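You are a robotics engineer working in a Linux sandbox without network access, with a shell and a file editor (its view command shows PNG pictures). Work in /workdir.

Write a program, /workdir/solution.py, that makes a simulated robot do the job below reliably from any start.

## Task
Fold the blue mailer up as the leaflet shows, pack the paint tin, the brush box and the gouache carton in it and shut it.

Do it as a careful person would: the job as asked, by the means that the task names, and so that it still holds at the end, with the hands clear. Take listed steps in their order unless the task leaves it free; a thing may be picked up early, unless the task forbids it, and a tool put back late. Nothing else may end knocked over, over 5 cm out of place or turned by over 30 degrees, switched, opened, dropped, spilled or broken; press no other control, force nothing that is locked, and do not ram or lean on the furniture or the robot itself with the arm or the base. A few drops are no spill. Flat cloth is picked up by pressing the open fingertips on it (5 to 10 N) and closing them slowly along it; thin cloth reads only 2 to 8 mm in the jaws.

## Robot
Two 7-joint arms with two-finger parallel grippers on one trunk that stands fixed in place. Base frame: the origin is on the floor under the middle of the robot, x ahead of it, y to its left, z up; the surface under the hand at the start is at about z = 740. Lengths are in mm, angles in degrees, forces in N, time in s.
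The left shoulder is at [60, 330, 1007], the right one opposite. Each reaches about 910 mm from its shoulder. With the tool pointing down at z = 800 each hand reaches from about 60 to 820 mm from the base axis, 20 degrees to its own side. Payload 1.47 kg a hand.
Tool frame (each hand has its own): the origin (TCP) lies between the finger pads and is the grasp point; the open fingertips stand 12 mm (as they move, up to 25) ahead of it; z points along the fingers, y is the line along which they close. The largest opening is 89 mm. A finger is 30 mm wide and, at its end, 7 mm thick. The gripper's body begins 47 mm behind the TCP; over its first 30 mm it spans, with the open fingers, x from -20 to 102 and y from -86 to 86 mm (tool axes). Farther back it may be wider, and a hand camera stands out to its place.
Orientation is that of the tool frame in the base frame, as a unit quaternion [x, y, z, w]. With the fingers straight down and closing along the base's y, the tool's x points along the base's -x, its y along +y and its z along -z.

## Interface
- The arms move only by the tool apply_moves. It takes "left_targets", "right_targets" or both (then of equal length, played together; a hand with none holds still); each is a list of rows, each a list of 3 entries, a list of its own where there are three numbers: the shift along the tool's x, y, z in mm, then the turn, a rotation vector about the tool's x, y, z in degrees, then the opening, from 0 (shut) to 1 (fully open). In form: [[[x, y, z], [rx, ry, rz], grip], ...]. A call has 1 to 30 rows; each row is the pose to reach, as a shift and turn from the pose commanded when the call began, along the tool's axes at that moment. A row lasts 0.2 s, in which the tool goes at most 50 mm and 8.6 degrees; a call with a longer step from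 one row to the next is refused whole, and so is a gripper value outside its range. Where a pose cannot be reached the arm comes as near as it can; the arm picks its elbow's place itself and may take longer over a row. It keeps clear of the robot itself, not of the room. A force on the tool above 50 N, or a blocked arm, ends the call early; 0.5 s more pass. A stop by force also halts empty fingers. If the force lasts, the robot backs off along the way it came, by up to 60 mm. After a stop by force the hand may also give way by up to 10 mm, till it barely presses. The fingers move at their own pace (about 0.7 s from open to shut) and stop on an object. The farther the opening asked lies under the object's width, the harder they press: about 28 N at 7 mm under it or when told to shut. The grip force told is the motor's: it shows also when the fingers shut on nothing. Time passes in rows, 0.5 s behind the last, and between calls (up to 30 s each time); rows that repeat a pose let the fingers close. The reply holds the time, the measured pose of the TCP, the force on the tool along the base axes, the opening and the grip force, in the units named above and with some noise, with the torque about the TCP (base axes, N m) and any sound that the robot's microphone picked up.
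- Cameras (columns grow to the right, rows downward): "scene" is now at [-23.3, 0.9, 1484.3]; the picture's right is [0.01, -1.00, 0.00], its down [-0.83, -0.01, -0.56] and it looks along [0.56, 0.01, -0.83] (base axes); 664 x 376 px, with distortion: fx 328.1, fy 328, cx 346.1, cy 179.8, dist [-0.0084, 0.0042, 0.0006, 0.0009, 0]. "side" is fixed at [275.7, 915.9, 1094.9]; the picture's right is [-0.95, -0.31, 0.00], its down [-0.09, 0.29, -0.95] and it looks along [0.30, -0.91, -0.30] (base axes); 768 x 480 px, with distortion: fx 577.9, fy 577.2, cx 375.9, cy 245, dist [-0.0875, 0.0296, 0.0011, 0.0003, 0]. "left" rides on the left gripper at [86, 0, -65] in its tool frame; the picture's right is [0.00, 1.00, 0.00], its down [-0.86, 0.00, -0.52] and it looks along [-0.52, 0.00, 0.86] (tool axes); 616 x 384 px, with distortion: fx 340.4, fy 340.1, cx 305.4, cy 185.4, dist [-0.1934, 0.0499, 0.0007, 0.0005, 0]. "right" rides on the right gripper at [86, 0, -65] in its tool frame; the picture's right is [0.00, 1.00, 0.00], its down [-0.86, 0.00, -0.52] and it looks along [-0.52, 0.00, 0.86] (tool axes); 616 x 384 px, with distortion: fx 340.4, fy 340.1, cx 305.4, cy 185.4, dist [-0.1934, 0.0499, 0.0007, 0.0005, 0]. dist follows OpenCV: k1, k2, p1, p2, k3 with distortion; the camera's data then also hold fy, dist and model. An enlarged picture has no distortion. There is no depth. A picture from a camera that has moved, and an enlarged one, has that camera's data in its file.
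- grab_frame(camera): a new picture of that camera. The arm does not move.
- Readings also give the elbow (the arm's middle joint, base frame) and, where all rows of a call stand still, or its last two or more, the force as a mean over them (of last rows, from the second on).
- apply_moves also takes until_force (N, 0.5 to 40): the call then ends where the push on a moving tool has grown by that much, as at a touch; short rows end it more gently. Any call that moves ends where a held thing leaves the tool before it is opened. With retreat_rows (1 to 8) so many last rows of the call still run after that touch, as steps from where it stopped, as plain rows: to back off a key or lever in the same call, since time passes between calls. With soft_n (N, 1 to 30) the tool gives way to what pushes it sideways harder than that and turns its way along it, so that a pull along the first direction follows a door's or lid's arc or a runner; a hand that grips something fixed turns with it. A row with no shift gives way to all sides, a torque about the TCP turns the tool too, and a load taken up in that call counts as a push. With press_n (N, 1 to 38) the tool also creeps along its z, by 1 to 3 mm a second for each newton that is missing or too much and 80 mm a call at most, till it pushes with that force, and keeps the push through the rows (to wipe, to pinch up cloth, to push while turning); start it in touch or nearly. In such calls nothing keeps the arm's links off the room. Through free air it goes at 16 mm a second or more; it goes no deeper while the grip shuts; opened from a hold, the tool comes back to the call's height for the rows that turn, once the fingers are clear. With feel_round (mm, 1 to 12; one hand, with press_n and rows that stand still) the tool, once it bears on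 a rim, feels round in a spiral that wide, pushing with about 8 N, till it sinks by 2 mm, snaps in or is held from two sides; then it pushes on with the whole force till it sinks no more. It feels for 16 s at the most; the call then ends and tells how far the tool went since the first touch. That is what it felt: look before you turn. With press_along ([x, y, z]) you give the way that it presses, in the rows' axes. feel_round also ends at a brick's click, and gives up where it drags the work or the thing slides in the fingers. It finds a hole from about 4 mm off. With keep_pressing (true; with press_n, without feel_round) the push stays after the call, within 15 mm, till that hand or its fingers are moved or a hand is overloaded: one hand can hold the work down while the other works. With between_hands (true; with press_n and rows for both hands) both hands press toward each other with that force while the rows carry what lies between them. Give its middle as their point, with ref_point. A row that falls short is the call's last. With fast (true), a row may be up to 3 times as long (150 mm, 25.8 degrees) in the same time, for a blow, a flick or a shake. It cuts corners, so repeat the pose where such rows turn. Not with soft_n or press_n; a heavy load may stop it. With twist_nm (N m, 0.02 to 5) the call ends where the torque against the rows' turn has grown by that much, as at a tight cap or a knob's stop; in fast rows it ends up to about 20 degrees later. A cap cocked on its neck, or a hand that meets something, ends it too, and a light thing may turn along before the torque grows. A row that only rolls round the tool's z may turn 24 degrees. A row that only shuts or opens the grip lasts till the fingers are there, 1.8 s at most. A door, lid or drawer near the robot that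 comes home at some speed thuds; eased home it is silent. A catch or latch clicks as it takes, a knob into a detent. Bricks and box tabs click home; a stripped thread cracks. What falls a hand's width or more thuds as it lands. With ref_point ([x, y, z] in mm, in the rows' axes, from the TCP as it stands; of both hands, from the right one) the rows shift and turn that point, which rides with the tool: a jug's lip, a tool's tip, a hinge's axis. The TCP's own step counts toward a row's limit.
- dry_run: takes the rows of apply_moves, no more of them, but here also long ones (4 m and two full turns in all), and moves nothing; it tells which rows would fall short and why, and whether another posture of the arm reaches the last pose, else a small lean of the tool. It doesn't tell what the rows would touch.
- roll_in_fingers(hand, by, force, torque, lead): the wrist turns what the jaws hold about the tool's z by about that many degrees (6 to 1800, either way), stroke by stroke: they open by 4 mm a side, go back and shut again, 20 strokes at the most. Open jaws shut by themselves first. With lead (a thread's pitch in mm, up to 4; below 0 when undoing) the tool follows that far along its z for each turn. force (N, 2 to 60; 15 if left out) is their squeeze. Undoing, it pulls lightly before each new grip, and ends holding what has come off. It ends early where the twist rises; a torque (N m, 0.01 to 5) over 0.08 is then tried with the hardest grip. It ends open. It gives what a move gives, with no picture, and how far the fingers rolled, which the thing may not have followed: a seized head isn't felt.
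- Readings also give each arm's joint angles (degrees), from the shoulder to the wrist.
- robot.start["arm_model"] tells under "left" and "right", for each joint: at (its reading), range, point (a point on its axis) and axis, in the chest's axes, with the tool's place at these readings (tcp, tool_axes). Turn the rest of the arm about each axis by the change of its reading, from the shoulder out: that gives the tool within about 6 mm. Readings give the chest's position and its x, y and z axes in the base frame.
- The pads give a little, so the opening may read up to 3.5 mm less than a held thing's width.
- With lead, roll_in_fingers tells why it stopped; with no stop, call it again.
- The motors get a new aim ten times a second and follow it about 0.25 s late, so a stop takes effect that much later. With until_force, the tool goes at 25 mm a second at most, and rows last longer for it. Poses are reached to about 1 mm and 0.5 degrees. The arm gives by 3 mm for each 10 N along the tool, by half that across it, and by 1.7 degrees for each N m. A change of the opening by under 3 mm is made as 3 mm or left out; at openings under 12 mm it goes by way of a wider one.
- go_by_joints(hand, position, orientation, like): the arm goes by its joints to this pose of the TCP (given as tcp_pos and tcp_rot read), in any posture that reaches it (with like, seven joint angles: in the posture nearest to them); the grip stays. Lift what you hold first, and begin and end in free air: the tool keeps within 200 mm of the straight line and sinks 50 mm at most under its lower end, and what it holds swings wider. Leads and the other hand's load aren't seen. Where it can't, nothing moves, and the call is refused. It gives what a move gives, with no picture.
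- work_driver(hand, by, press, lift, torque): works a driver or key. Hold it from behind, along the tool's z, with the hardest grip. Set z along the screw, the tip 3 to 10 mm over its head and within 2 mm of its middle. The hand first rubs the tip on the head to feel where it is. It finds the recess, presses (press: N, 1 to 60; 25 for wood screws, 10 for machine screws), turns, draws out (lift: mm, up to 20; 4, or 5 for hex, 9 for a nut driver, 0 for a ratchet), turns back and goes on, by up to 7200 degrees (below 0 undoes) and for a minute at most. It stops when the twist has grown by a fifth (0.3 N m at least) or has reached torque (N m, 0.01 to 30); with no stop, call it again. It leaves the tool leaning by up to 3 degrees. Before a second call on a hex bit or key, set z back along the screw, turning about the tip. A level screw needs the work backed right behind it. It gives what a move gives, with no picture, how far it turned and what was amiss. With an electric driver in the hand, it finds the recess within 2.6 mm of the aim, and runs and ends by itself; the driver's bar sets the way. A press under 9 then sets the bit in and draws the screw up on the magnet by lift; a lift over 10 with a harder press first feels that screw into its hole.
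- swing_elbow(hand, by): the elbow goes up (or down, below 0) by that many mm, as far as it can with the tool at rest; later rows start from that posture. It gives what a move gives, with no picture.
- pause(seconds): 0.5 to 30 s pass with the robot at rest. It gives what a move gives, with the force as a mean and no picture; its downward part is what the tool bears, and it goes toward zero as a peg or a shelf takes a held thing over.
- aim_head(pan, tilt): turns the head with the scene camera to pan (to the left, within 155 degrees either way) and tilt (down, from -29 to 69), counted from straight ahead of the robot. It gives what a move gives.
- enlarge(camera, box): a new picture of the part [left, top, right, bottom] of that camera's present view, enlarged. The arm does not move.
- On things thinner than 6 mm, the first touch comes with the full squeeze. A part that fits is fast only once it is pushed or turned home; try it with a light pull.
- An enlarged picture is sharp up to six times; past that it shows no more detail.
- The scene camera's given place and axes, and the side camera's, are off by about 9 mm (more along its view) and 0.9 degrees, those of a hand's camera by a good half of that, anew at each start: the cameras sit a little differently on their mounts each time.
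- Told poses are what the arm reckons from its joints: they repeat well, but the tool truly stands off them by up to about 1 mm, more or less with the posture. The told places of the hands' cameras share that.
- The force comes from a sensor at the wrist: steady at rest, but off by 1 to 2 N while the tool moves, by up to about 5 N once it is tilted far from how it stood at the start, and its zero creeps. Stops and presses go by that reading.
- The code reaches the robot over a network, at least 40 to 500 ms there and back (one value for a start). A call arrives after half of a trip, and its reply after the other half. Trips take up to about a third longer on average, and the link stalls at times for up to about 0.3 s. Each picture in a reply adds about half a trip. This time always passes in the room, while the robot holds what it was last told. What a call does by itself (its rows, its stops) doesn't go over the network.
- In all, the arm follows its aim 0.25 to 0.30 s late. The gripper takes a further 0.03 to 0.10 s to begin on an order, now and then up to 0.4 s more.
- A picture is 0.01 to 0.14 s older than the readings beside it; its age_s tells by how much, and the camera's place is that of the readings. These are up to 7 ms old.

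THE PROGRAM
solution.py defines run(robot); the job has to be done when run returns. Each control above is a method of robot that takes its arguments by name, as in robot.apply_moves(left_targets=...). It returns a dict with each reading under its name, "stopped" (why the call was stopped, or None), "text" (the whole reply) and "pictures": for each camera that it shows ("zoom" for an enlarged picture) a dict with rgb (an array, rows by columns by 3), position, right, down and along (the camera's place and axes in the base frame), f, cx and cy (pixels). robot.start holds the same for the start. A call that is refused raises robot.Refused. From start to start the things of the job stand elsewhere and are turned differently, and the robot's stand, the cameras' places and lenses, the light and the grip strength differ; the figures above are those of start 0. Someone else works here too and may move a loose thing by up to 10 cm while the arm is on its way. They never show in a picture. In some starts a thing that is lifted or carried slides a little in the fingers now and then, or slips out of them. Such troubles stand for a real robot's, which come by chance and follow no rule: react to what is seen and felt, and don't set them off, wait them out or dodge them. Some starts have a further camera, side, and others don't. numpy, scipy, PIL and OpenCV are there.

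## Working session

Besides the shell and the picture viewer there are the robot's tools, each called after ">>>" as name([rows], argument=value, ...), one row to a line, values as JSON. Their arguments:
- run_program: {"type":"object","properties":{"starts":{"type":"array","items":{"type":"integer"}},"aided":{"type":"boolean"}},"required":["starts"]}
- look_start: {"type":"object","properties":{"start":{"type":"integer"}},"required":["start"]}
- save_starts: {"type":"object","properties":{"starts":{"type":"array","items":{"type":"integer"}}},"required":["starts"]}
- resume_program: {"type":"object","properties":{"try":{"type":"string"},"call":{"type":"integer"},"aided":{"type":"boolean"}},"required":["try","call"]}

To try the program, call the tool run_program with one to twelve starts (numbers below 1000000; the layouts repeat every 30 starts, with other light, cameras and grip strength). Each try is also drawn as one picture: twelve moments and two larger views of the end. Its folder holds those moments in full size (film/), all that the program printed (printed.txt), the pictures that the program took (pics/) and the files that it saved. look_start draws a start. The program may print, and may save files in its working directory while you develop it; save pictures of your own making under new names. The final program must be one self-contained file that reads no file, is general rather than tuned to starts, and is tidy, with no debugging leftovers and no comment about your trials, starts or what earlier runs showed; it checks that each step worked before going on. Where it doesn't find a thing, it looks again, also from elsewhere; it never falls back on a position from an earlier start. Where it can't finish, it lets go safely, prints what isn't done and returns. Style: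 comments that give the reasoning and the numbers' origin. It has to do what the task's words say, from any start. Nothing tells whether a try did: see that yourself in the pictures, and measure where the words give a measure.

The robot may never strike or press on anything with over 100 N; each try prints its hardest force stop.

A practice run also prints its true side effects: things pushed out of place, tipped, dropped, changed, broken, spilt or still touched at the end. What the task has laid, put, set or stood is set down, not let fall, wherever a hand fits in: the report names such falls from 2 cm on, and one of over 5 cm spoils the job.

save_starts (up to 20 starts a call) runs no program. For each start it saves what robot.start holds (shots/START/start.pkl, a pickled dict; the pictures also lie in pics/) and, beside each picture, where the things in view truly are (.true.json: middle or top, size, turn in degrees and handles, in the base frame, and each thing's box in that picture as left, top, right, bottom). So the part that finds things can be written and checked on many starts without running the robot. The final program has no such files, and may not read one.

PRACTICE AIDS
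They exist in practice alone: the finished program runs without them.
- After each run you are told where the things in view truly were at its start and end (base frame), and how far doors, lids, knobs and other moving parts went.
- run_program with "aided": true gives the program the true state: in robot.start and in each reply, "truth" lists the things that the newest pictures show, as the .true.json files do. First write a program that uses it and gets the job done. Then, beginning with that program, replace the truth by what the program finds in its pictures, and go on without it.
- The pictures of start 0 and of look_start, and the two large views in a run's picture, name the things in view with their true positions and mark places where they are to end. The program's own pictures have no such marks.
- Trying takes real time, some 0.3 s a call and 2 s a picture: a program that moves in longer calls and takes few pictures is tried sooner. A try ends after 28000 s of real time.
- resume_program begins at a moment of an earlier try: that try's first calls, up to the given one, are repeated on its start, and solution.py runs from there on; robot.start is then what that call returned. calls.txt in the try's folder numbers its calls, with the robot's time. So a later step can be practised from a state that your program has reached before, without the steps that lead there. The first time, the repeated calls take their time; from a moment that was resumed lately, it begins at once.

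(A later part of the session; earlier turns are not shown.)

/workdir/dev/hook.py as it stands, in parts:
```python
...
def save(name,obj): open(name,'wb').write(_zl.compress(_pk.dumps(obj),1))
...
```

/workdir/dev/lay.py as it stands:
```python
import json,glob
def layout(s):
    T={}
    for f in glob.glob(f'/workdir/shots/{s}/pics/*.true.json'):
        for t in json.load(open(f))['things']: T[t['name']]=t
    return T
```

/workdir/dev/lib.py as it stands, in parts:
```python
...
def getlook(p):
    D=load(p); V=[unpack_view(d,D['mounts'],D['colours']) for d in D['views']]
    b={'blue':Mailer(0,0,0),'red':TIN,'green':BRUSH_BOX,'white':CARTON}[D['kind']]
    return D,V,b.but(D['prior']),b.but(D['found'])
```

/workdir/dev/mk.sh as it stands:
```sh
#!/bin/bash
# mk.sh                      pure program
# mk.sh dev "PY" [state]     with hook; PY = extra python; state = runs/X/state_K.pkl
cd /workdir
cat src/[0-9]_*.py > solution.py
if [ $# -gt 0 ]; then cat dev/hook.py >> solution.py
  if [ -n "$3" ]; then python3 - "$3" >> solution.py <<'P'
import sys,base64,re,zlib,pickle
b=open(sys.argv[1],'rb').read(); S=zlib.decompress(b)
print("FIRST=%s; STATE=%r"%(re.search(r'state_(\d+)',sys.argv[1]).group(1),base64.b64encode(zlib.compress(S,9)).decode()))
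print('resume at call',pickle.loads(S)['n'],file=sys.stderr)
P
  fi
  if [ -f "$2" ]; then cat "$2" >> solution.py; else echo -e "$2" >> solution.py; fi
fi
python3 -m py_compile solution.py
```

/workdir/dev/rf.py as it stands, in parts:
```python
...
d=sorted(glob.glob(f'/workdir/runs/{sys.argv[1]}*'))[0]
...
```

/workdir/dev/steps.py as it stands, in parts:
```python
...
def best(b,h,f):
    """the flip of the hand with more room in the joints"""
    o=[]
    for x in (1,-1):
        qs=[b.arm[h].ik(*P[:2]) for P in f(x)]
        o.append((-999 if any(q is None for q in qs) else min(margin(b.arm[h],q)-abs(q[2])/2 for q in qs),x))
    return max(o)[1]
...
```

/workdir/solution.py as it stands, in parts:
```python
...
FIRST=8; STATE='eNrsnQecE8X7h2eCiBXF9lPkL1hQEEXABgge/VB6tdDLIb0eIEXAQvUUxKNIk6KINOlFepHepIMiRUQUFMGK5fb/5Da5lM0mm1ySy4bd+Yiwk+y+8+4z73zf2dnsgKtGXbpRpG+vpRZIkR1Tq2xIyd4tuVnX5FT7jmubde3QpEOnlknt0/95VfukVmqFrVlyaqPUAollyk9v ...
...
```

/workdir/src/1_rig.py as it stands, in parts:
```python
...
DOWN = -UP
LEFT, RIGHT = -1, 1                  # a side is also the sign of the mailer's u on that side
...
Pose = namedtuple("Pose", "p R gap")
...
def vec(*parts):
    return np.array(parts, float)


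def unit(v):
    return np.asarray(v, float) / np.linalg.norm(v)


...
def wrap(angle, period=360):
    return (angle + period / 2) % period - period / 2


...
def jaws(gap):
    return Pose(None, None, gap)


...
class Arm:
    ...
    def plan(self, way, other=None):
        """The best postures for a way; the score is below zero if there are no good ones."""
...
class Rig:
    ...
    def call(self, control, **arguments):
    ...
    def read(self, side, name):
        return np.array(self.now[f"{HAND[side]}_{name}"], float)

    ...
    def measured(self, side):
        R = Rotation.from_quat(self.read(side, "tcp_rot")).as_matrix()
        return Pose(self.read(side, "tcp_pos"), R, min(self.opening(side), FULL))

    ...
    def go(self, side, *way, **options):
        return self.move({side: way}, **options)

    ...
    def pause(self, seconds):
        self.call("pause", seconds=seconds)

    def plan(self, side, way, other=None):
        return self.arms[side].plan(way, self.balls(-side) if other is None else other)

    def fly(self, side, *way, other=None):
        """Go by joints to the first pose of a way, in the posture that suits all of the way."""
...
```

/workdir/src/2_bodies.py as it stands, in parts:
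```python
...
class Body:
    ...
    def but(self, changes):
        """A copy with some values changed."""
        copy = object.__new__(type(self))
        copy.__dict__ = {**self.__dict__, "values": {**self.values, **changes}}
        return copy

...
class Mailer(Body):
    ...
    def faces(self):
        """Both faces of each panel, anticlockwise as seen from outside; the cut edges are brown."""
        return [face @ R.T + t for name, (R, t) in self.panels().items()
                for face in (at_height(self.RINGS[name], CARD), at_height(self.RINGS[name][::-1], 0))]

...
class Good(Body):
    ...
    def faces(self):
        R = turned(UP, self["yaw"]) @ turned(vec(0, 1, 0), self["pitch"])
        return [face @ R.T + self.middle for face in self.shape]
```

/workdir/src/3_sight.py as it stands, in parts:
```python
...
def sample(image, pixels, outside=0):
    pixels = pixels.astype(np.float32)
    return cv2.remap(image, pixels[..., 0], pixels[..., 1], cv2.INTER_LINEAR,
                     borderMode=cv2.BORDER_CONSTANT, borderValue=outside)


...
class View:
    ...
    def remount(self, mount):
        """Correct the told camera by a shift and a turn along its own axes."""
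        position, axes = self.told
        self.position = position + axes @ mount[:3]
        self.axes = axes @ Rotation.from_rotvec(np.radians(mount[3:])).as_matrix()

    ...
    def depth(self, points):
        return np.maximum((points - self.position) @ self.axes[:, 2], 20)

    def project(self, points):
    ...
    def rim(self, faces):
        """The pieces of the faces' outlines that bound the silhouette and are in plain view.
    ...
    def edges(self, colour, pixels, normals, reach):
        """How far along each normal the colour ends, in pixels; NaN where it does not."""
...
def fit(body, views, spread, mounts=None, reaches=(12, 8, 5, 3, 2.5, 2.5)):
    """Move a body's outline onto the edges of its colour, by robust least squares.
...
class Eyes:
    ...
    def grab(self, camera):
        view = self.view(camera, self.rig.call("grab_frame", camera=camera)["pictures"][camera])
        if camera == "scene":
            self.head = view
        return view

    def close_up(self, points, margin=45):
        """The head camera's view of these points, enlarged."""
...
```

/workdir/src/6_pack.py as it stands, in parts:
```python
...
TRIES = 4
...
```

```bash
cd /workdir; export OMP_NUM_THREADS=1; cat runs/063_start0/trace.txt | tail -22; tail -42 runs/063_start0/calls.txt | cut -c1-150; python3 dev/vl.py 063 198 202 222 226; cat dev/vl.py dev/lib.py dev/rf.py
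```

```text
204 apply 447s | LFE=90 LOW=90 LWT=83 RBE=90 RFE=90 RIW=100 ROW=90 RWT=80 @2,-3,1 0
205 apply 449s | LFE=90 LOW=90 LWT=83 RBE=90 RFE=90 RIW=100 ROW=90 RWT=80 @2,-3,1 0
206 apply 454s |r -0,-0,97 F1,-0,-1 g36 | BW=89 FW=90 LBE=90 LFE=90 LIW=96 LOW=90 LWT=83 RIW=100 ROW=90 RWT=80 lid=-57 @2,-3,1 0
208 apply 457s |r -0,0,31 F0,0,-1 g36 | BW=89 FW=90 LBE=90 LFE=90 LIW=96 LOW=90 LWT=83 RBE=90 RIW=100 ROW=90 RWT=80 @2,-3,1 0
209 apply 459s |r -0,-0,18 F0,0,-1 g36 | BW=89 FW=90 LBE=90 LFE=90 LIW=96 LOW=90 LWT=83 RBE=90 RIW=100 ROW=90 RWT=80 @2,-3,1 0
210 apply 460s |r -0,0,18 F0,0,-0 g42 | BW=89 FW=90 LBE=90 LFE=90 LIW=96 LOW=90 LWT=83 RBE=90 RIW=100 ROW=90 RWT=80 @2,-3,1 0
211 apply 462s |r -0,0,131 F0,0,-1 g42 | BW=89 FW=90 LBE=90 LFE=90 LIW=96 LOW=90 LWT=83 RIW=100 ROW=90 RWT=80 lid=-57 @2,-3,1 0
213 go_by 466s |r -0,-38,138 F0,-0,-0 g42 | BW=89 FW=90 LFE=90 LIW=96 LOW=90 LWT=83 RFE=90 RIW=100 ROW=90 RWT=80 lid=-57 @2,-3,1 0
214 apply 467s |r -0,-38,87 F0,-0,-0 g55 | BW=89 FW=90 LBE=90 LFE=90 LIW=96 LOW=90 LWT=83 RFE=90 RIW=100 ROW=90 RWT=80 @2,-3,1 0
216 apply 470s |r -0,-38,6 F0,-0,-0 g55 | BW=89 FW=90 LBE=90 LFE=90 LIW=96 LOW=90 LWT=83 RFE=90 RIW=100 ROW=90 RWT=80 @2,-3,1 0
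217 apply 472s |r 1,6,6 F0,0,-1 g55 | BW=89 FW=90 LBE=90 LFE=90 LIW=96 LOW=90 LWT=83 RBE=90 RIW=100 ROW=90 RWT=80 @1,-2,1 0
218 apply 474s |r 0,-0,137 F0,0,-1 g55 | BW=89 FW=90 LBE=90 LFE=90 LIW=96 LOW=90 LWT=83 RIW=100 ROW=90 RWT=80 lid=-57 @1,-2,1 0
219 go_by 478s | LBE=90 LFE=90 LIW=96 LOW=90 LWT=83 RFE=90 ROW=90 RWT=80 @1,-2,1 0
223 apply 480s | LBE=90 LFE=90 LIW=96 LOW=90 LWT=83 RFE=90 ROW=90 RWT=80 @1,-2,1 0
224 go_by 483s | LFE=90 LOW=90 LWT=83 RBE=90 RFE=90 RIW=100 ROW=90 RWT=80 @1,-2,1 0
225 pause 484s | LFE=90 LOW=90 LWT=83 RBE=90 RFE=90 RIW=100 ROW=90 RWT=80 @1,-2,1 0
227 apply 486s | LFE=90 LOW=90 LWT=83 RBE=90 RFE=90 RIW=100 ROW=90 RWT=80 @1,-2,1 0
228 apply 488s | LFE=90 LOW=90 LWT=83 RBE=90 RFE=90 RIW=100 ROW=90 RWT=80 @1,-2,1 0
229 apply 489s | LFE=90 LOW=90 LWT=83 RBE=90 RFE=90 RIW=100 ROW=90 RWT=80 @1,-2,1 0
230 apply 490s | LFE=90 LOW=90 LWT=83 RBE=90 RFE=90 RIW=100 ROW=90 RWT=80 @1,-2,1 0
231 apply 492s | LFE=90 LOW=90 LWT=83 RBE=90 RFE=90 RIW=100 ROW=90 RWT=80 @1,-2,1 0
232 go_by 495s | LBE=90 LFE=90 LIW=96 LOW=90 LWT=83 RFE=90 ROW=90 RWT=80 @1,-2,1 0
191 430.6 s apply_moves
192 432.6 s apply_moves
193 434.0 s apply_moves
194 436.2 s go_by_joints
195 436.4 s enlarge
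196 436.8 s enlarge
197 437.5 s grab_frame
198 438.1 s enlarge
199 439.6 s apply_moves
200 442.5 s go_by_joints
201 443.8 s pause
202 444.2 s grab_frame
203 445.6 s apply_moves
204 447.4 s apply_moves
205 449.2 s apply_moves
206 454.4 s apply_moves
207 454.6 s enlarge
208 456.9 s apply_moves
209 458.9 s apply_moves
210 460.1 s apply_moves
211 462.1 s apply_moves
212 462.3 s enlarge
213 466.1 s go_by_joints
214 467.2 s apply_moves
215 467.5 s enlarge
216 469.7 s apply_moves
217 472.3 s apply_moves
218 474.5 s apply_moves
219 477.6 s go_by_joints
220 477.8 s enlarge
221 478.2 s grab_frame
222 478.8 s enlarge
223 480.3 s apply_moves
224 483.1 s go_by_joints
225 484.4 s pause
226 484.6 s grab_frame
227 486.0 s apply_moves
228 487.8 s apply_moves
229 489.2 s apply_moves
230 490.1 s apply_moves
231 492.1 s apply_moves
232 494.9 s go_by_joints
exec(open('/workdir/dev/lib.py').read())
# vl.py run n n n ...   overlays of saved looks
d=sorted(glob.glob(f'/workdir/runs/{sys.argv[1]}*'))[0]; ims=[]; L=[]
for n in sys.argv[2:]:
    D,V,p,f=getlook(f'{d}/look_{int(n):03d}.pkl'); ims+=[overlay(v,f,2,True) for v in V]; L+=[n]*len(V)
c=1 if len(ims)==1 else 2 if len(ims)<5 else 3
sheet(ims,c,{1:900,2:700,3:560}[c],labels=L)
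import glob,json,pickle,time,sys
exec(compile(''.join(open(_f).read() for _f in sorted(glob.glob('/workdir/src/[0-9]_*.py'))),'/workdir/solution.py','exec'))
from PIL import Image
np.set_printoptions(precision=1,suppress=True,linewidth=200)
exec(open('/workdir/dev/lay.py').read())
class StartOnly:
    Refused=type('Refused',(Exception,),{})
    def __init__(s,n): s.start=pickle.load(open(f'/workdir/shots/{n}/start.pkl','rb'))
def overlay(view,body,scale=1,all_=False):
    im=np.clip(view.raw*(140/np.median(view.raw))**0.7,0,255).astype(np.uint8); im[view.open<0.5]=im[view.open<0.5]*0.75
    im=cv2.resize(im,None,fx=scale,fy=scale,interpolation=cv2.INTER_CUBIC)
    F=body.faces(); pairs,n=view.rim(F); P=view.project(np.vstack(F))
    px=lambda p:tuple(int(c*16) for c in (p+0.5)*scale-0.5)
    if all_:
        for i in view.shown(F): cv2.polylines(im,[np.array([px(p) for p in view.project(F[i])],np.int32)],True,(255,160,0),1,cv2.LINE_AA,4)
    if len(pairs):
        m=P[pairs].mean(1); d=view.edges(body.colour,m,n,4)
        for a,e in zip(m,d): cv2.circle(im,px(a),18,(255,0,0) if np.isnan(e) else (255,255,0) if abs(e)>1.5 else (0,255,0),-1,cv2.LINE_AA,4)
    return im
def sheet(ims,cols,w,out='/workdir/view/m.png',labels=None):
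    h=int(w*0.6); W=np.zeros((h*((len(ims)+cols-1)//cols),w*cols,3),np.uint8)
    for i,im in enumerate(ims):
        s=min(w/im.shape[1],h/im.shape[0]); im=cv2.resize(im,(int(im.shape[1]*s),int(im.shape[0]*s)),interpolation=cv2.INTER_AREA)
        if labels: cv2.putText(im,str(labels[i]),(3,13),0,0.45,(255,255,0),1,cv2.LINE_AA)
        W[h*(i//cols):,w*(i%cols):][:im.shape[0],:im.shape[1]]=im
    Image.fromarray(W).save(out)
import zlib
def load(p): return pickle.loads(zlib.decompress(open(p,'rb').read()))
def unpack_view(d,mounts,colours):
    v=object.__new__(View); v.camera=d['camera']; v.raw=cv2.imdecode(np.frombuffer(d['png'],np.uint8),-1).astype(np.float32); v.told=d['told']; v.focal=d['focal']; v.centre=d['centre']; v.lens=d['lens']; v.open=cv2.imdecode(np.frombuffer(d['open'],np.uint8),-1).astype(np.float32)/255
    v.remount(mounts[v.camera]); v.balance(colours[v.camera]); return v
def room_pic(room,view):
    im=sample(view.raw,view.project(room.grid)); im=np.clip(im*(140/np.median(view.raw))**0.7,0,255).astype(np.uint8)
    im=cv2.resize(im,None,fx=2,fy=2); 
    for m,c in (((room.inside>0).astype(np.uint8),(0,255,0)),(room.taken,(255,0,0))):
        cs,_=cv2.findContours(cv2.resize(m,None,fx=2,fy=2,interpolation=cv2.INTER_NEAREST),cv2.RETR_LIST,cv2.CHAIN_APPROX_NONE); cv2.drawContours(im,cs,-1,c,1)
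    return np.ascontiguousarray(im[::-1,::-1])

def getlook(p):
    D=load(p); V=[unpack_view(d,D['mounts'],D['colours']) for d in D['views']]
    b={'blue':Mailer(0,0,0),'red':TIN,'green':BRUSH_BOX,'white':CARTON}[D['kind']]
    return D,V,b.but(D['prior']),b.but(D['found'])
exec(open('/workdir/dev/lib.py').read())
# rf.py run n n ...  refit saved looks with the present code, head view only
TN={'front':'front wall','back':'back wall','flap':'tuck flap','left wing':'left lid wing','right wing':'right lid wing'}
ab=lambda n:''.join(w[0] for w in n.split()).upper() if ' ' in n else n
d=sorted(glob.glob(f'/workdir/runs/{sys.argv[1]}*'))[0]
for n in sys.argv[2:]:
    D,V,p,f=getlook(f'{d}/look_{int(n):03d}.pkl'); V=V[-1:]; T=D['truth']; t0=time.time()
    sp={**{k:4 for k in p.CUT if k!='base'},**D['spread']}
    F=fit(p,V,sp); b=F.body; m=T['blue mailer']
    print(n,f"s{F.support:.2f} e({b['x']-m['centre'][0]:.0f},{b['y']-m['centre'][1]:.0f},{b['yaw']-m['yaw']:.0f})",*[f"{ab(k)}={b[k]:.0f}/{T[TN.get(k,k)]['now']:.0f}±{F.doubt[k]:.1f}" for k in sp if TN.get(k,k) in T and (abs(b[k])>2 or abs(T[TN.get(k,k)]['now'])>2)],f'{time.time()-t0:.1f}s')
```

View /workdir/runs/063_start0/film.png

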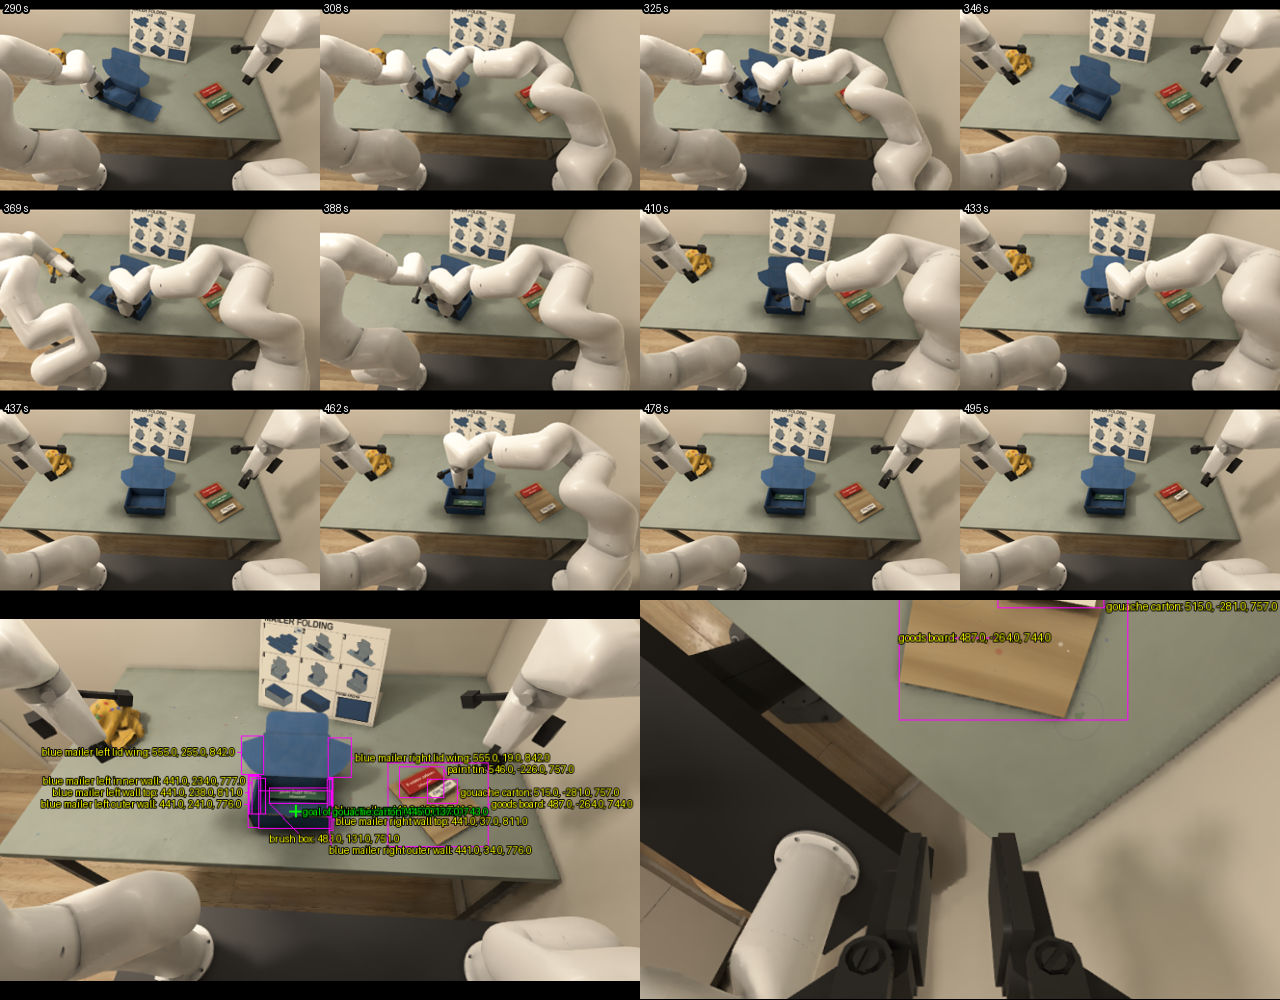

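View /workdir/view/m.png

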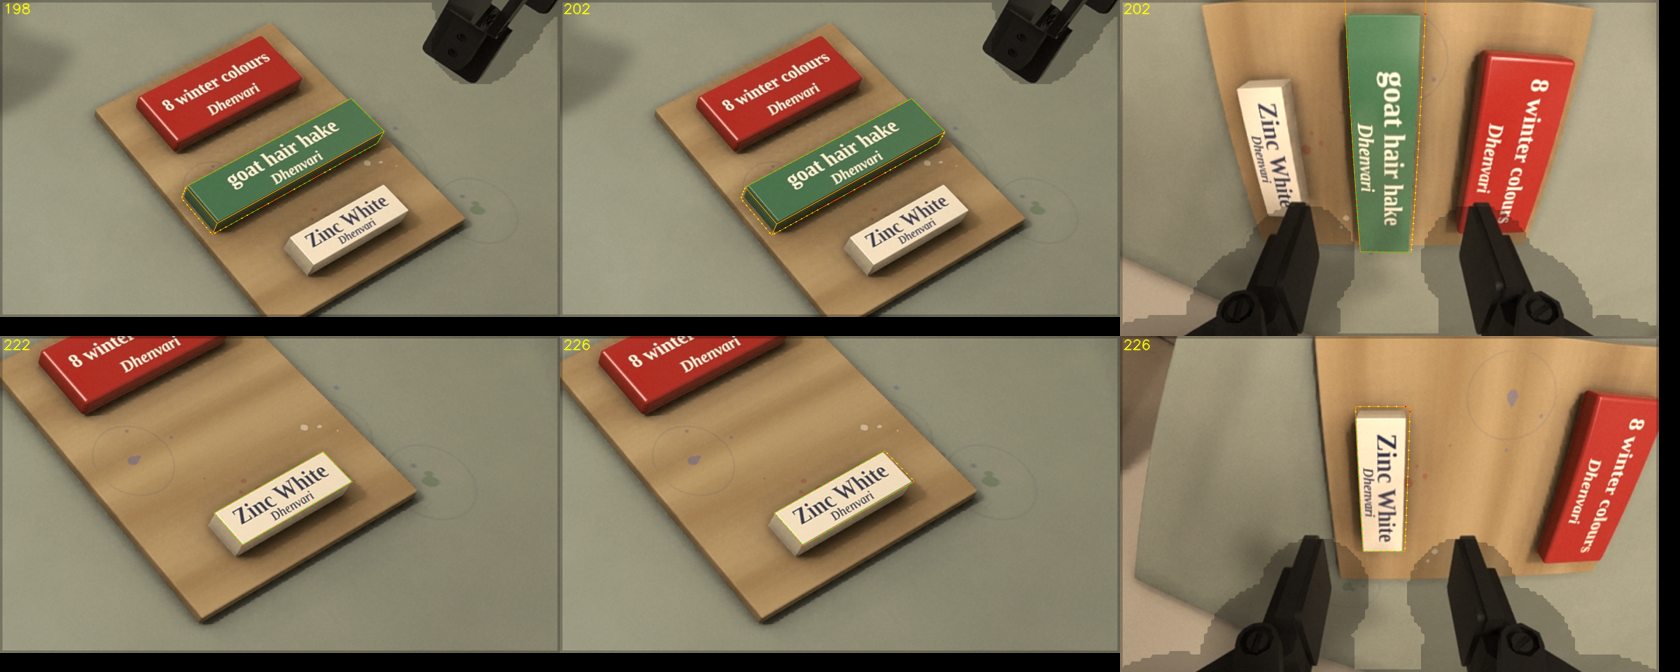

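```bash
cd /workdir; export OMP_NUM_THREADS=1; cat > dev/t17.py <<'E'
exec(open('/workdir/dev/lib.py').read())
GN={'red':'paint tin','green':'brush box','white':'gouache carton'}
for n in (202,226):
    D,V,p,f=getlook(f'/workdir/runs/063_start0/look_{n}.pkl'); t=D['truth'][GN[D['kind']]]
    print(D['mounts'],t)
    for sp in (dict(x=8,y=8,yaw=4),dict(x=8,y=8,yaw=4,z=8)):
        F=fit(p,V[1:],sp,reaches=(10,8,6,4,3,2.5)); print(n,F.support,F.body.middle-t['centre'],F.body['yaw']-t['yaw'],F.doubt)
E
python3 dev/t17.py; ls runs/05*/look_0*.pkl | head -30; grep -h "fit" runs/05[0-9]*/printed.txt | head -30
```

```text
{'scene': array([ 4.3, -6.1, -5.3, -1. , -0.2,  0.3]), 'left': array([-0.4, -1.4,  0.5, -0.5, -0.3,  0. ]), 'right': array([-1. ,  2.1,  1.6, -0.1, -0.2, -0.1])} {'name': 'brush box', 'centre': [480.0, -268.0, 757.0], 'size': [160.0, 36.0, 16.0], 'yaw': -57.0, 'tilt': 0, 'foot_top_z': [749.0, 765.0], 'at': 202}
202 0.9850746268656716 [-1.3  2.2  0. ] 179.6840797712438 {'x': np.float64(0.6368616400953424), 'y': np.float64(0.9148228169984608), 'yaw': np.float64(0.41601464612701994)}
202 1.0 [ 0.7 -0.9 -3.2] 179.8030191176395 {'x': np.float64(0.4663945238866416), 'y': np.float64(0.6509854280467935), 'yaw': np.float64(0.35185533381402795), 'z': np.float64(1.0741024818374134)}
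{'scene': array([ 4.3, -6.1, -5.3, -1. , -0.2,  0.3]), 'left': array([-0.4, -1.4,  0.5, -0.5, -0.3,  0. ]), 'right': array([-1. ,  2.1,  1.6, -0.1, -0.2, -0.1])} {'name': 'gouache carton', 'centre': [424.0, -304.0, 757.0], 'size': [90.0, 26.0, 17.0], 'yaw': -57.0, 'tilt': 0, 'foot_top_z': [749.0, 766.0], 'at': 226}
226 1.0 [-0.3  0.1  0.5] 179.84708314924086 {'x': np.float64(0.5520556312204546), 'y': np.float64(0.7422660477080272), 'yaw': np.float64(0.7809820640673977)}
226 1.0 [ 0.1 -0.5 -1.7] 179.84810475088705 {'x': np.float64(0.6816018199819315), 'y': np.float64(1.043596109472586), 'yaw': np.float64(0.7262137258213524), 'z': np.float64(1.9357452789875873)}
runs/051_start0/look_004.pkl
runs/051_start0/look_024.pkl
runs/051_start0/look_025.pkl
runs/051_start0/look_031.pkl
runs/051_start0/look_043.pkl
runs/051_start0/look_049.pkl
runs/051_start0/look_061.pkl
runs/051_start0/look_067.pkl
runs/051_start0/look_080.pkl
runs/051_start0/look_086.pkl
runs/051_start0/look_099.pkl
runs/053_start0/look_025.pkl
runs/053_start0/look_031.pkl
runs/053_start0/look_051.pkl
runs/054_start0/look_025.pkl
runs/054_start0/look_031.pkl
runs/054_start0/look_051.pkl
runs/055_start0/look_052.pkl
runs/055_start0/look_055.pkl
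runs/055_start0/look_059.pkl
runs/055_start0/look_060.pkl
runs/055_start0/look_080.pkl
runs/055_start0/look_083.pkl
runs/055_start0/look_098.pkl
runs/056_start0/look_098.pkl
   fit 4 s0.74 (524,230,-120) e(14,4,0)
   fit 24 s0.99 (511,227,-120) e(1,1,0)
   fit 25 s1.00 (511,227,-120) e(1,1,0) front=1/0
   fit 31 s1.00 (511,227,-120) e(1,1,-0)
   fit 43 s1.00 (515,225,-120) e(1,0,0) front=1/-0
   fit 49 s1.00 (516,226,-120) e(2,1,0)
   fit 61 s1.00 (519,224,-120) e(1,1,0) front=1/-0
   fit 67 s1.00 (519,224,-120) e(1,1,0)
   fit 80 s1.00 (526,227,-119) e(0,1,0) front=1/0
   fit 86 s1.00 (527,227,-119) e(1,1,0)
   fit 99 s1.00 (529,226,-119) e(1,1,0) front=3/3
   fit 25 s1.00 (511,227,-120) e(1,1,0) front=1/0
   fit 31 s1.00 (511,227,-120) e(1,1,-0)
   fit 51 s1.00 (514,225,-120) e(1,0,0) front=5/4
   fit 25 s1.00 (511,227,-120) e(1,1,0) front=1/0
   fit 31 s1.00 (511,227,-120) e(1,1,-0)
   fit 51 s1.00 (509,229,-120) e(1,1,0) front=57/56
   fit 52 s0.99 (509,228,-120) e(1,0,0) front=57/56
   fit 55 s0.89 (509,229,-120) e(1,1,0)
   fit 59 s0.97 (453,244,-66) e(2,1,0)
   fit 60 s0.96 (453,244,-66) e(2,1,0) back=-1/0 lid=2/-0? LW=0/0?
   fit 80 s0.74 (452,245,-66) e(2,1,0) back=89/88 lid=-17/-16 LW=-6/-1
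   fit 83 s0.78 (432,228,-112) e(3,0,-0)
   fit 98 s0.84 (476,297,-112) e(1,0,-0)
   fit 103 s0.62 (476,298,-112) e(1,1,0) front=60/60
   fit 105 s0.50 (480,296,-113) e(5,-1,-1) front=58/60
   fit 98 s0.97 (476,298,-112) e(2,1,0) RBE=-35/-28
   fit 103 s0.90 (476,298,-112) e(1,1,0) front=60/60
   fit 106 s0.89 (476,297,-112) e(1,0,0)
   fit 110 s0.90 (479,301,-112) e(4,1,0)t2
```

```bash
cd /workdir; export OMP_NUM_THREADS=1; cat > dev/t18.py <<'E'
exec(open('/workdir/dev/lib.py').read())
from scipy.optimize import least_squares
np.set_printoptions(precision=2)
GN={'red':'paint tin','green':'brush box','white':'gouache carton','blue':'blue mailer'}
items=[]
for r,n in (('051',24),('063',198),('063',222),('063',196)):
    D,V,p,f=getlook(f'/workdir/runs/{r}_start0/look_{n:03d}.pkl'); t=D['truth'][GN[D['kind']]]; v=V[0]
    v.remount(D['mounts']['scene'])
    F=f.faces(); pairs,nm=v.rim(F); P=v.project(np.vstack(F)); m=P[pairs].mean(1); d=v.edges(f.colour,m,nm,4); ok=np.abs(d)<2
    tb=f.but(dict(x=t['centre'][0],y=t['centre'][1],yaw=f['yaw']+wrap(t['yaw']-f['yaw'],180)))
    if D['kind']!='blue': tb=tb.but(dict(z=749+f.height/2))
    pts=np.vstack(tb.faces())[pairs].mean(1)
    items.append((v,pts[ok],nm[ok],(m+nm*d[:,None])[ok],n)); print(n,t['centre'],ok.sum(),D['mounts']['scene'],v.told[0],v.focal,v.centre)
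def res(m,its):
    o=[]
    for v,pts,nm,obs,n in its:
        v.remount(m[:6]); o.append(((v.project(pts)-obs)*nm).sum(1)*v.depth(pts)/v.focal[0]+(m[6] if len(m)>6 else 0))
    return o
for sel in ([0],[0,1,2],[0,1,2,3]):
  for k in (6,7):
    its=[items[i] for i in sel]
    s=least_squares(lambda m:np.concatenate(res(m,its)),np.zeros(k),loss='soft_l1',f_scale=0.5)
    print(sel,s.x,[f'{np.sqrt(np.mean(r**2)):.2f}/{r.mean():.2f}' for r in res(s.x,items)])
E
python3 dev/t18.py
```

```text
24 [510.0, 226.0, 741.0] 219 [ 4.25 -6.14 -5.29 -0.98 -0.22  0.26] [ -21.6    4.3 1486.4] [772.2 772.2] [482.7 217.6]
198 [480.0, -268.0, 757.0] 67 [ 4.25 -6.14 -5.29 -0.98 -0.22  0.26] [ -21.6    4.3 1486.4] [1394.9 1394.9] [-127.2  158.1]
222 [424.0, -304.0, 757.0] 48 [ 4.25 -6.14 -5.29 -0.98 -0.22  0.26] [ -21.6    4.3 1486.4] [1602.5 1602.5] [-285.9   67.6]
196 [440.0, 137.0, 741.0] 157 [ 4.25 -6.14 -5.29 -0.98 -0.22  0.26] [ -21.6    4.3 1486.4] [778.3 778.3] [419.6 242.8]
[0] [ 4.91 -8.2  -7.19 -1.17 -0.19  0.31] ['0.47/-0.01', '1.90/0.81', '1.81/0.24', '1.38/0.17']
[0] [ 4.62 -8.23 -6.49 -1.17 -0.19  0.31 -0.13] ['0.46/-0.03', '2.07/0.72', '2.05/0.12', '1.38/0.15']
[0, 1, 2] [  1.54 -13.9  -12.41  -1.5    0.06   0.3 ] ['0.69/-0.28', '0.52/0.30', '0.18/0.09', '1.88/-0.42']
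[0, 1, 2] [  1.58 -13.42 -12.53  -1.47   0.06   0.29   0.08] ['0.67/-0.25', '0.56/0.37', '0.22/0.17', '1.86/-0.36']
[0, 1, 2, 3] [ 4.17 -5.32 -9.26 -1.02 -0.09  0.23] ['0.84/-0.35', '0.92/0.63', '0.78/0.16', '0.95/-0.14']
[0, 1, 2, 3] [ 4.2  -5.32 -9.64 -1.01 -0.09  0.22  0.09] ['0.82/-0.31', '0.91/0.67', '0.69/0.24', '0.97/-0.10']
```

```bash
cd /workdir; ls runs/063_start0/ runs/063_start0/pics | tr '\n' ' ' | cut -c1-3000; cat dev/mont.py
```

```text
runs/063_start0/: calls.txt film film.png look_196.pkl look_198.pkl look_202.pkl look_207.pkl look_212.pkl look_215.pkl look_220.pkl look_222.pkl look_226.pkl pics printed.txt solution.py state_10.pkl state_9.pkl trace.txt  runs/063_start0/pics: 243_zoom.json 243_zoom.png 244_zoom.json 244_zoom.png 245_scene.json 245_scene.png 246_zoom.json 246_zoom.png 250_right.json 250_right.png 255_zoom.json 255_zoom.png 261_zoom.json 261_zoom.png 264_zoom.json 264_zoom.png 269_zoom.json 269_zoom.png 270_scene.json 270_scene.png 271_zoom.json 271_zoom.png 275_right.json 275_right.png 
import sys,glob
from PIL import Image, ImageDraw
# mont.py out cols width files...
out,cols,w=sys.argv[1],int(sys.argv[2]),int(sys.argv[3]); fs=sys.argv[4:]
h=int(w*0.625); rows=(len(fs)+cols-1)//cols
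W=Image.new('RGB',(w*cols,h*rows))
for i,f in enumerate(fs):
    im=Image.open(f).convert('RGB'); s=min(w/im.width,h/im.height); im=im.resize((int(im.width*s),int(im.height*s)),Image.LANCZOS)
    ImageDraw.Draw(im).text((3,3),f.split('/')[-1][:-4],fill=(255,255,0))
    W.paste(im,(w*(i%cols),h*(i//cols)))
W.save(out)
```

```bash
cd /workdir; export OMP_NUM_THREADS=1; cat > dev/x2.py <<'E'
def exp(job):
    rig,eyes=job.rig,job.eyes
    v=eyes.grab('scene')
    o=rig.call('enlarge',camera='scene',box=[250,0,420,130])['pictures']['zoom']; cv2.imwrite('leaf.png',o['rgb'][...,::-1])
    at=vec(400,-120,1020); d=unit(at-v.position)
    x=d; z=unit(DOWN-d*(DOWN@d)+0); 
    R=np.column_stack([-x,np.cross(z,-x),z]); best=None
    for R in (np.column_stack([x,np.cross(z,x),z]),R):
        s=rig.plan(RIGHT,[Pose(at,R,58)]).score; print(s)
        if best is None or s>best[0]: best=(s,R)
    rig.fly(RIGHT,Pose(at,best[1],58)); ims=[]
    for gap in (58,42):
        rig.go(RIGHT,jaws(gap)); rig.pause(1); m=rig.measured(RIGHT); print(m.gap)
        v=eyes.close_up(m.p+np.array([[0,-90,-100],[0,90,30],[0,90,-100],[0,-90,30]])@m.R.T,10)
        ys,zs=np.meshgrid(np.arange(-90,90,.25),np.arange(-90,35,.25)); P=np.dstack([0*ys,ys,zs])@m.R.T+m.p
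        im=sample(v.raw,v.project(P)); im=np.clip(255*(im/200)**0.5,0,255).astype(np.uint8)
        for y in range(-90,90,10): im[::4,(y+90)*4]=(255,0,0) if y%30==0 else (255,255,0)
        for zz in range(-90,35,10): im[(zz+90)*4,::4]=(255,0,0) if zz%30==0 else (255,255,0)
        ims.append(im)
    cv2.imwrite('prof.png',np.hstack(ims)[...,::-1])
STEPS=[('x',exp)]; FIRST=0; TRIES=1
E
dev/mk.sh dev dev/x2.py runs/062_start0/state_8.pkl; tail -3 runs/047*/printed.txt | cut -c1-400
```

```text
(180, 85, 6) | L=91 TF=89 LW=103 RW=103 0,1,1 -90 t0 | l -111,-12,69 F-1,-2,12 g=0.0/21N | r 15,-51,66 F2,1,5 g=58.1/2N
let go | L=91 TF=88 LW=103 RW=103 0,1,1 -90 t0 | l -111,-12,69 F-1,-2,12 g=0.0/22N | r 14,-52,139 F1,0,-1 g=57.2/0N
later | L=91 TF=89 LW=103 RW=103 0,1,1 -90 t0 | l -111,-12,69 F-1,-1,12 g=0.0/22N | r 15,-52,139 F0,-0,-1 g=57.2/0Nresume at call 195
```

>>> resume_program(try="062_start0", call=195, aided=true)

```text
start 0: the program ran to its end; ended at 447 s after 9 calls; force stops 0; side effects: none; picture: runs/064_start0/film.png
truly, at the start (base frame, mm): blue mailer middle [510.0, 226.0, 741.0], turned -120.0 degrees; paint tin middle [546.0, -226.0, 757.0], turned -57.0 degrees; blue mailer inside top [514.0, 224.0, 743.0], turned -120.0 degrees; brush box middle [480.0, -268.0, 757.0], turned -57.0 degrees; gouache carton middle [424.0, -304.0, 757.0], turned -57.0 degrees; blue mailer right front ear middle [365.0, 163.0, 741.0], turned to -0.0 degrees (shut 90.0, open 0.0); blue mailer right outer wall middle [441.0, 107.0, 741.0], turned to 0.0 degrees (shut 90.0, open 0.0); blue mailer right wall top middle [422.0, 74.0, 741.0], turned to 0.0 degrees (shut 90.0, open 0.0); blue mailer front wall middle [427.0, 274.0, 741.0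], turned to 0.0 degrees (shut 90.0, open 0.0); goods board middle [487.0, -264.0, 744.0], turned -57.0 degrees; blue mailer right inner wall middle [404.0, 42.0, 741.0], turned to 0.0 degrees (shut 90.0, open 0.0); blue mailer right back ear middle [529.0, 69.0, 741.0], turned to 0.0 degrees (shut 90.0, open 0.0); blue mailer back wall middle [594.0, 178.0, 741.0], turned to -0.0 degrees (shut 90.0, open 0.0); blue mailer left front ear middle [492.0, 384.0, 741.0], turned to -0.0 degrees (shut 90.0, open 0.0); blue mailer left outer wall middle [579.0, 346.0, 741.0], turned to 0.0 degrees (shut 90.0, open 0.0); blue mailer right lid wing middle [617.0, 29.0, 741.0], turned to 0.0 degrees (shut 90.0, open 0.0)
truly, at the end (base frame, mm): blue mailer middle [440.0, 137.0, 741.0], turned -90.0 degrees; paint tin middle [546.0, -226.0, 757.0], turned -57.0 degrees; blue mailer inside top [444.0, 137.0, 743.0], turned -90.0 degrees; brush box middle [480.0, -268.0, 757.0], turned -57.0 degrees; gouache carton middle [424.0, -304.0, 757.0], turned -57.0 degrees; blue mailer right wall top middle [440.0, 37.0, 811.0], turned to 79.5 degrees (shut 90.0, open 0.0); blue mailer right lid wing middle [554.0, 20.0, 842.0], turned to 0.1 degrees (shut 90.0, open 0.0); blue mailer right outer wall middle [440.0, 34.0, 776.0], turned to 89.7 degrees (shut 90.0, open 0.0); blue mailer right inner wall middle [440.0, 41.0, 778.0], turned to 99.8 degrees (shut 90.0, open 0.0); blue mailer right back ear middle [475.0, 37.0, 775.0], turned to 89.6 degrees (shut 90.0, open 0.0); goods board middle [487.0, -264.0, 744.0], turned -57.0 degrees; blue mailer left wall top middle [441.0, 238.0, 811.0], turned to 83.1 degrees (shut 90.0, open 0.0); blue mailer left lid wing middle [555.0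, 255.0, 842.0], turned to -1.4 degrees (shut 90.0, open 0.0); blue mailer lid middle [554.0, 137.0, 842.0], turned to -57.4 degrees (shut 90.0, open 0.0); blue mailer front wall middle [379.0, 138.0, 776.0], turned to 90.2 degrees (shut 90.0, open 0.0); blue mailer left outer wall middle [441.0, 241.0, 776.0], turned to 89.6 degrees (shut 90.0, open 0.0)
truly, parts that move: blue mailer right front ear turns from 90 (shut) to 0 (open) degrees: -0 at the start, -0 to 89.6 on the way, 89.6 at the end; blue mailer right outer wall turns from 90 (shut) to 0 (open) degrees: 0 at the start, 0 to 89.7 on the way, 89.7 at the end; blue mailer right wall top turns from 90 (shut) to 0 (open) degrees: 0 at the start, 0 to 79.5 on the way, 79.5 at the end; blue mailer front wall turns from 90 (shut) to 0 (open) degrees: 0 at the start, 0 to 90.2 on the way, 90.2 at the end; blue mailer right inner wall turns from 90 (shut) to 0 (open) degrees: 0 at the start, 0 to 99.8 on the way, 99.8 at the end; blue mailer right back ear turns from 90 (shut) to 0 (open) degrees: 0 at the start, 0 to 89.6 on the way, 89.6 at the end; blue mailer back wall turns from 90 (shut) to 0 (open) degrees: -0 at the start, -0 to -0 on the way, -0 at the end; blue mailer left front ear turns from 90 (shut) to 0 (open) degrees: -0 at the start, -0 to -0 on the way, -0 at the end
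20.0
17.15761724268122
59.7
41.6
== 0 x n=204 t=446 
The mailer is folded, packed and shut.
BW=89 FW=90 LBE=90 LFE=90 LIW=96 LOW=90 LWT=83 RBE=90 RFE=90 RIW=100 ROW=90 RWT=80 lid=-57
```

```bash
cd /workdir; python3 -c "
from PIL import Image
a=Image.open('runs/064_start0/prof.png'); b=Image.open('runs/064_start0/leaf.png'); print(a.size,b.size)
W=Image.new('RGB',(a.width,a.height+b.height)); W.paste(a,(0,0)); W.paste(b,(0,a.height)); W.save('view/m.png')"
```

```text
(1440, 500) (664, 377)
```

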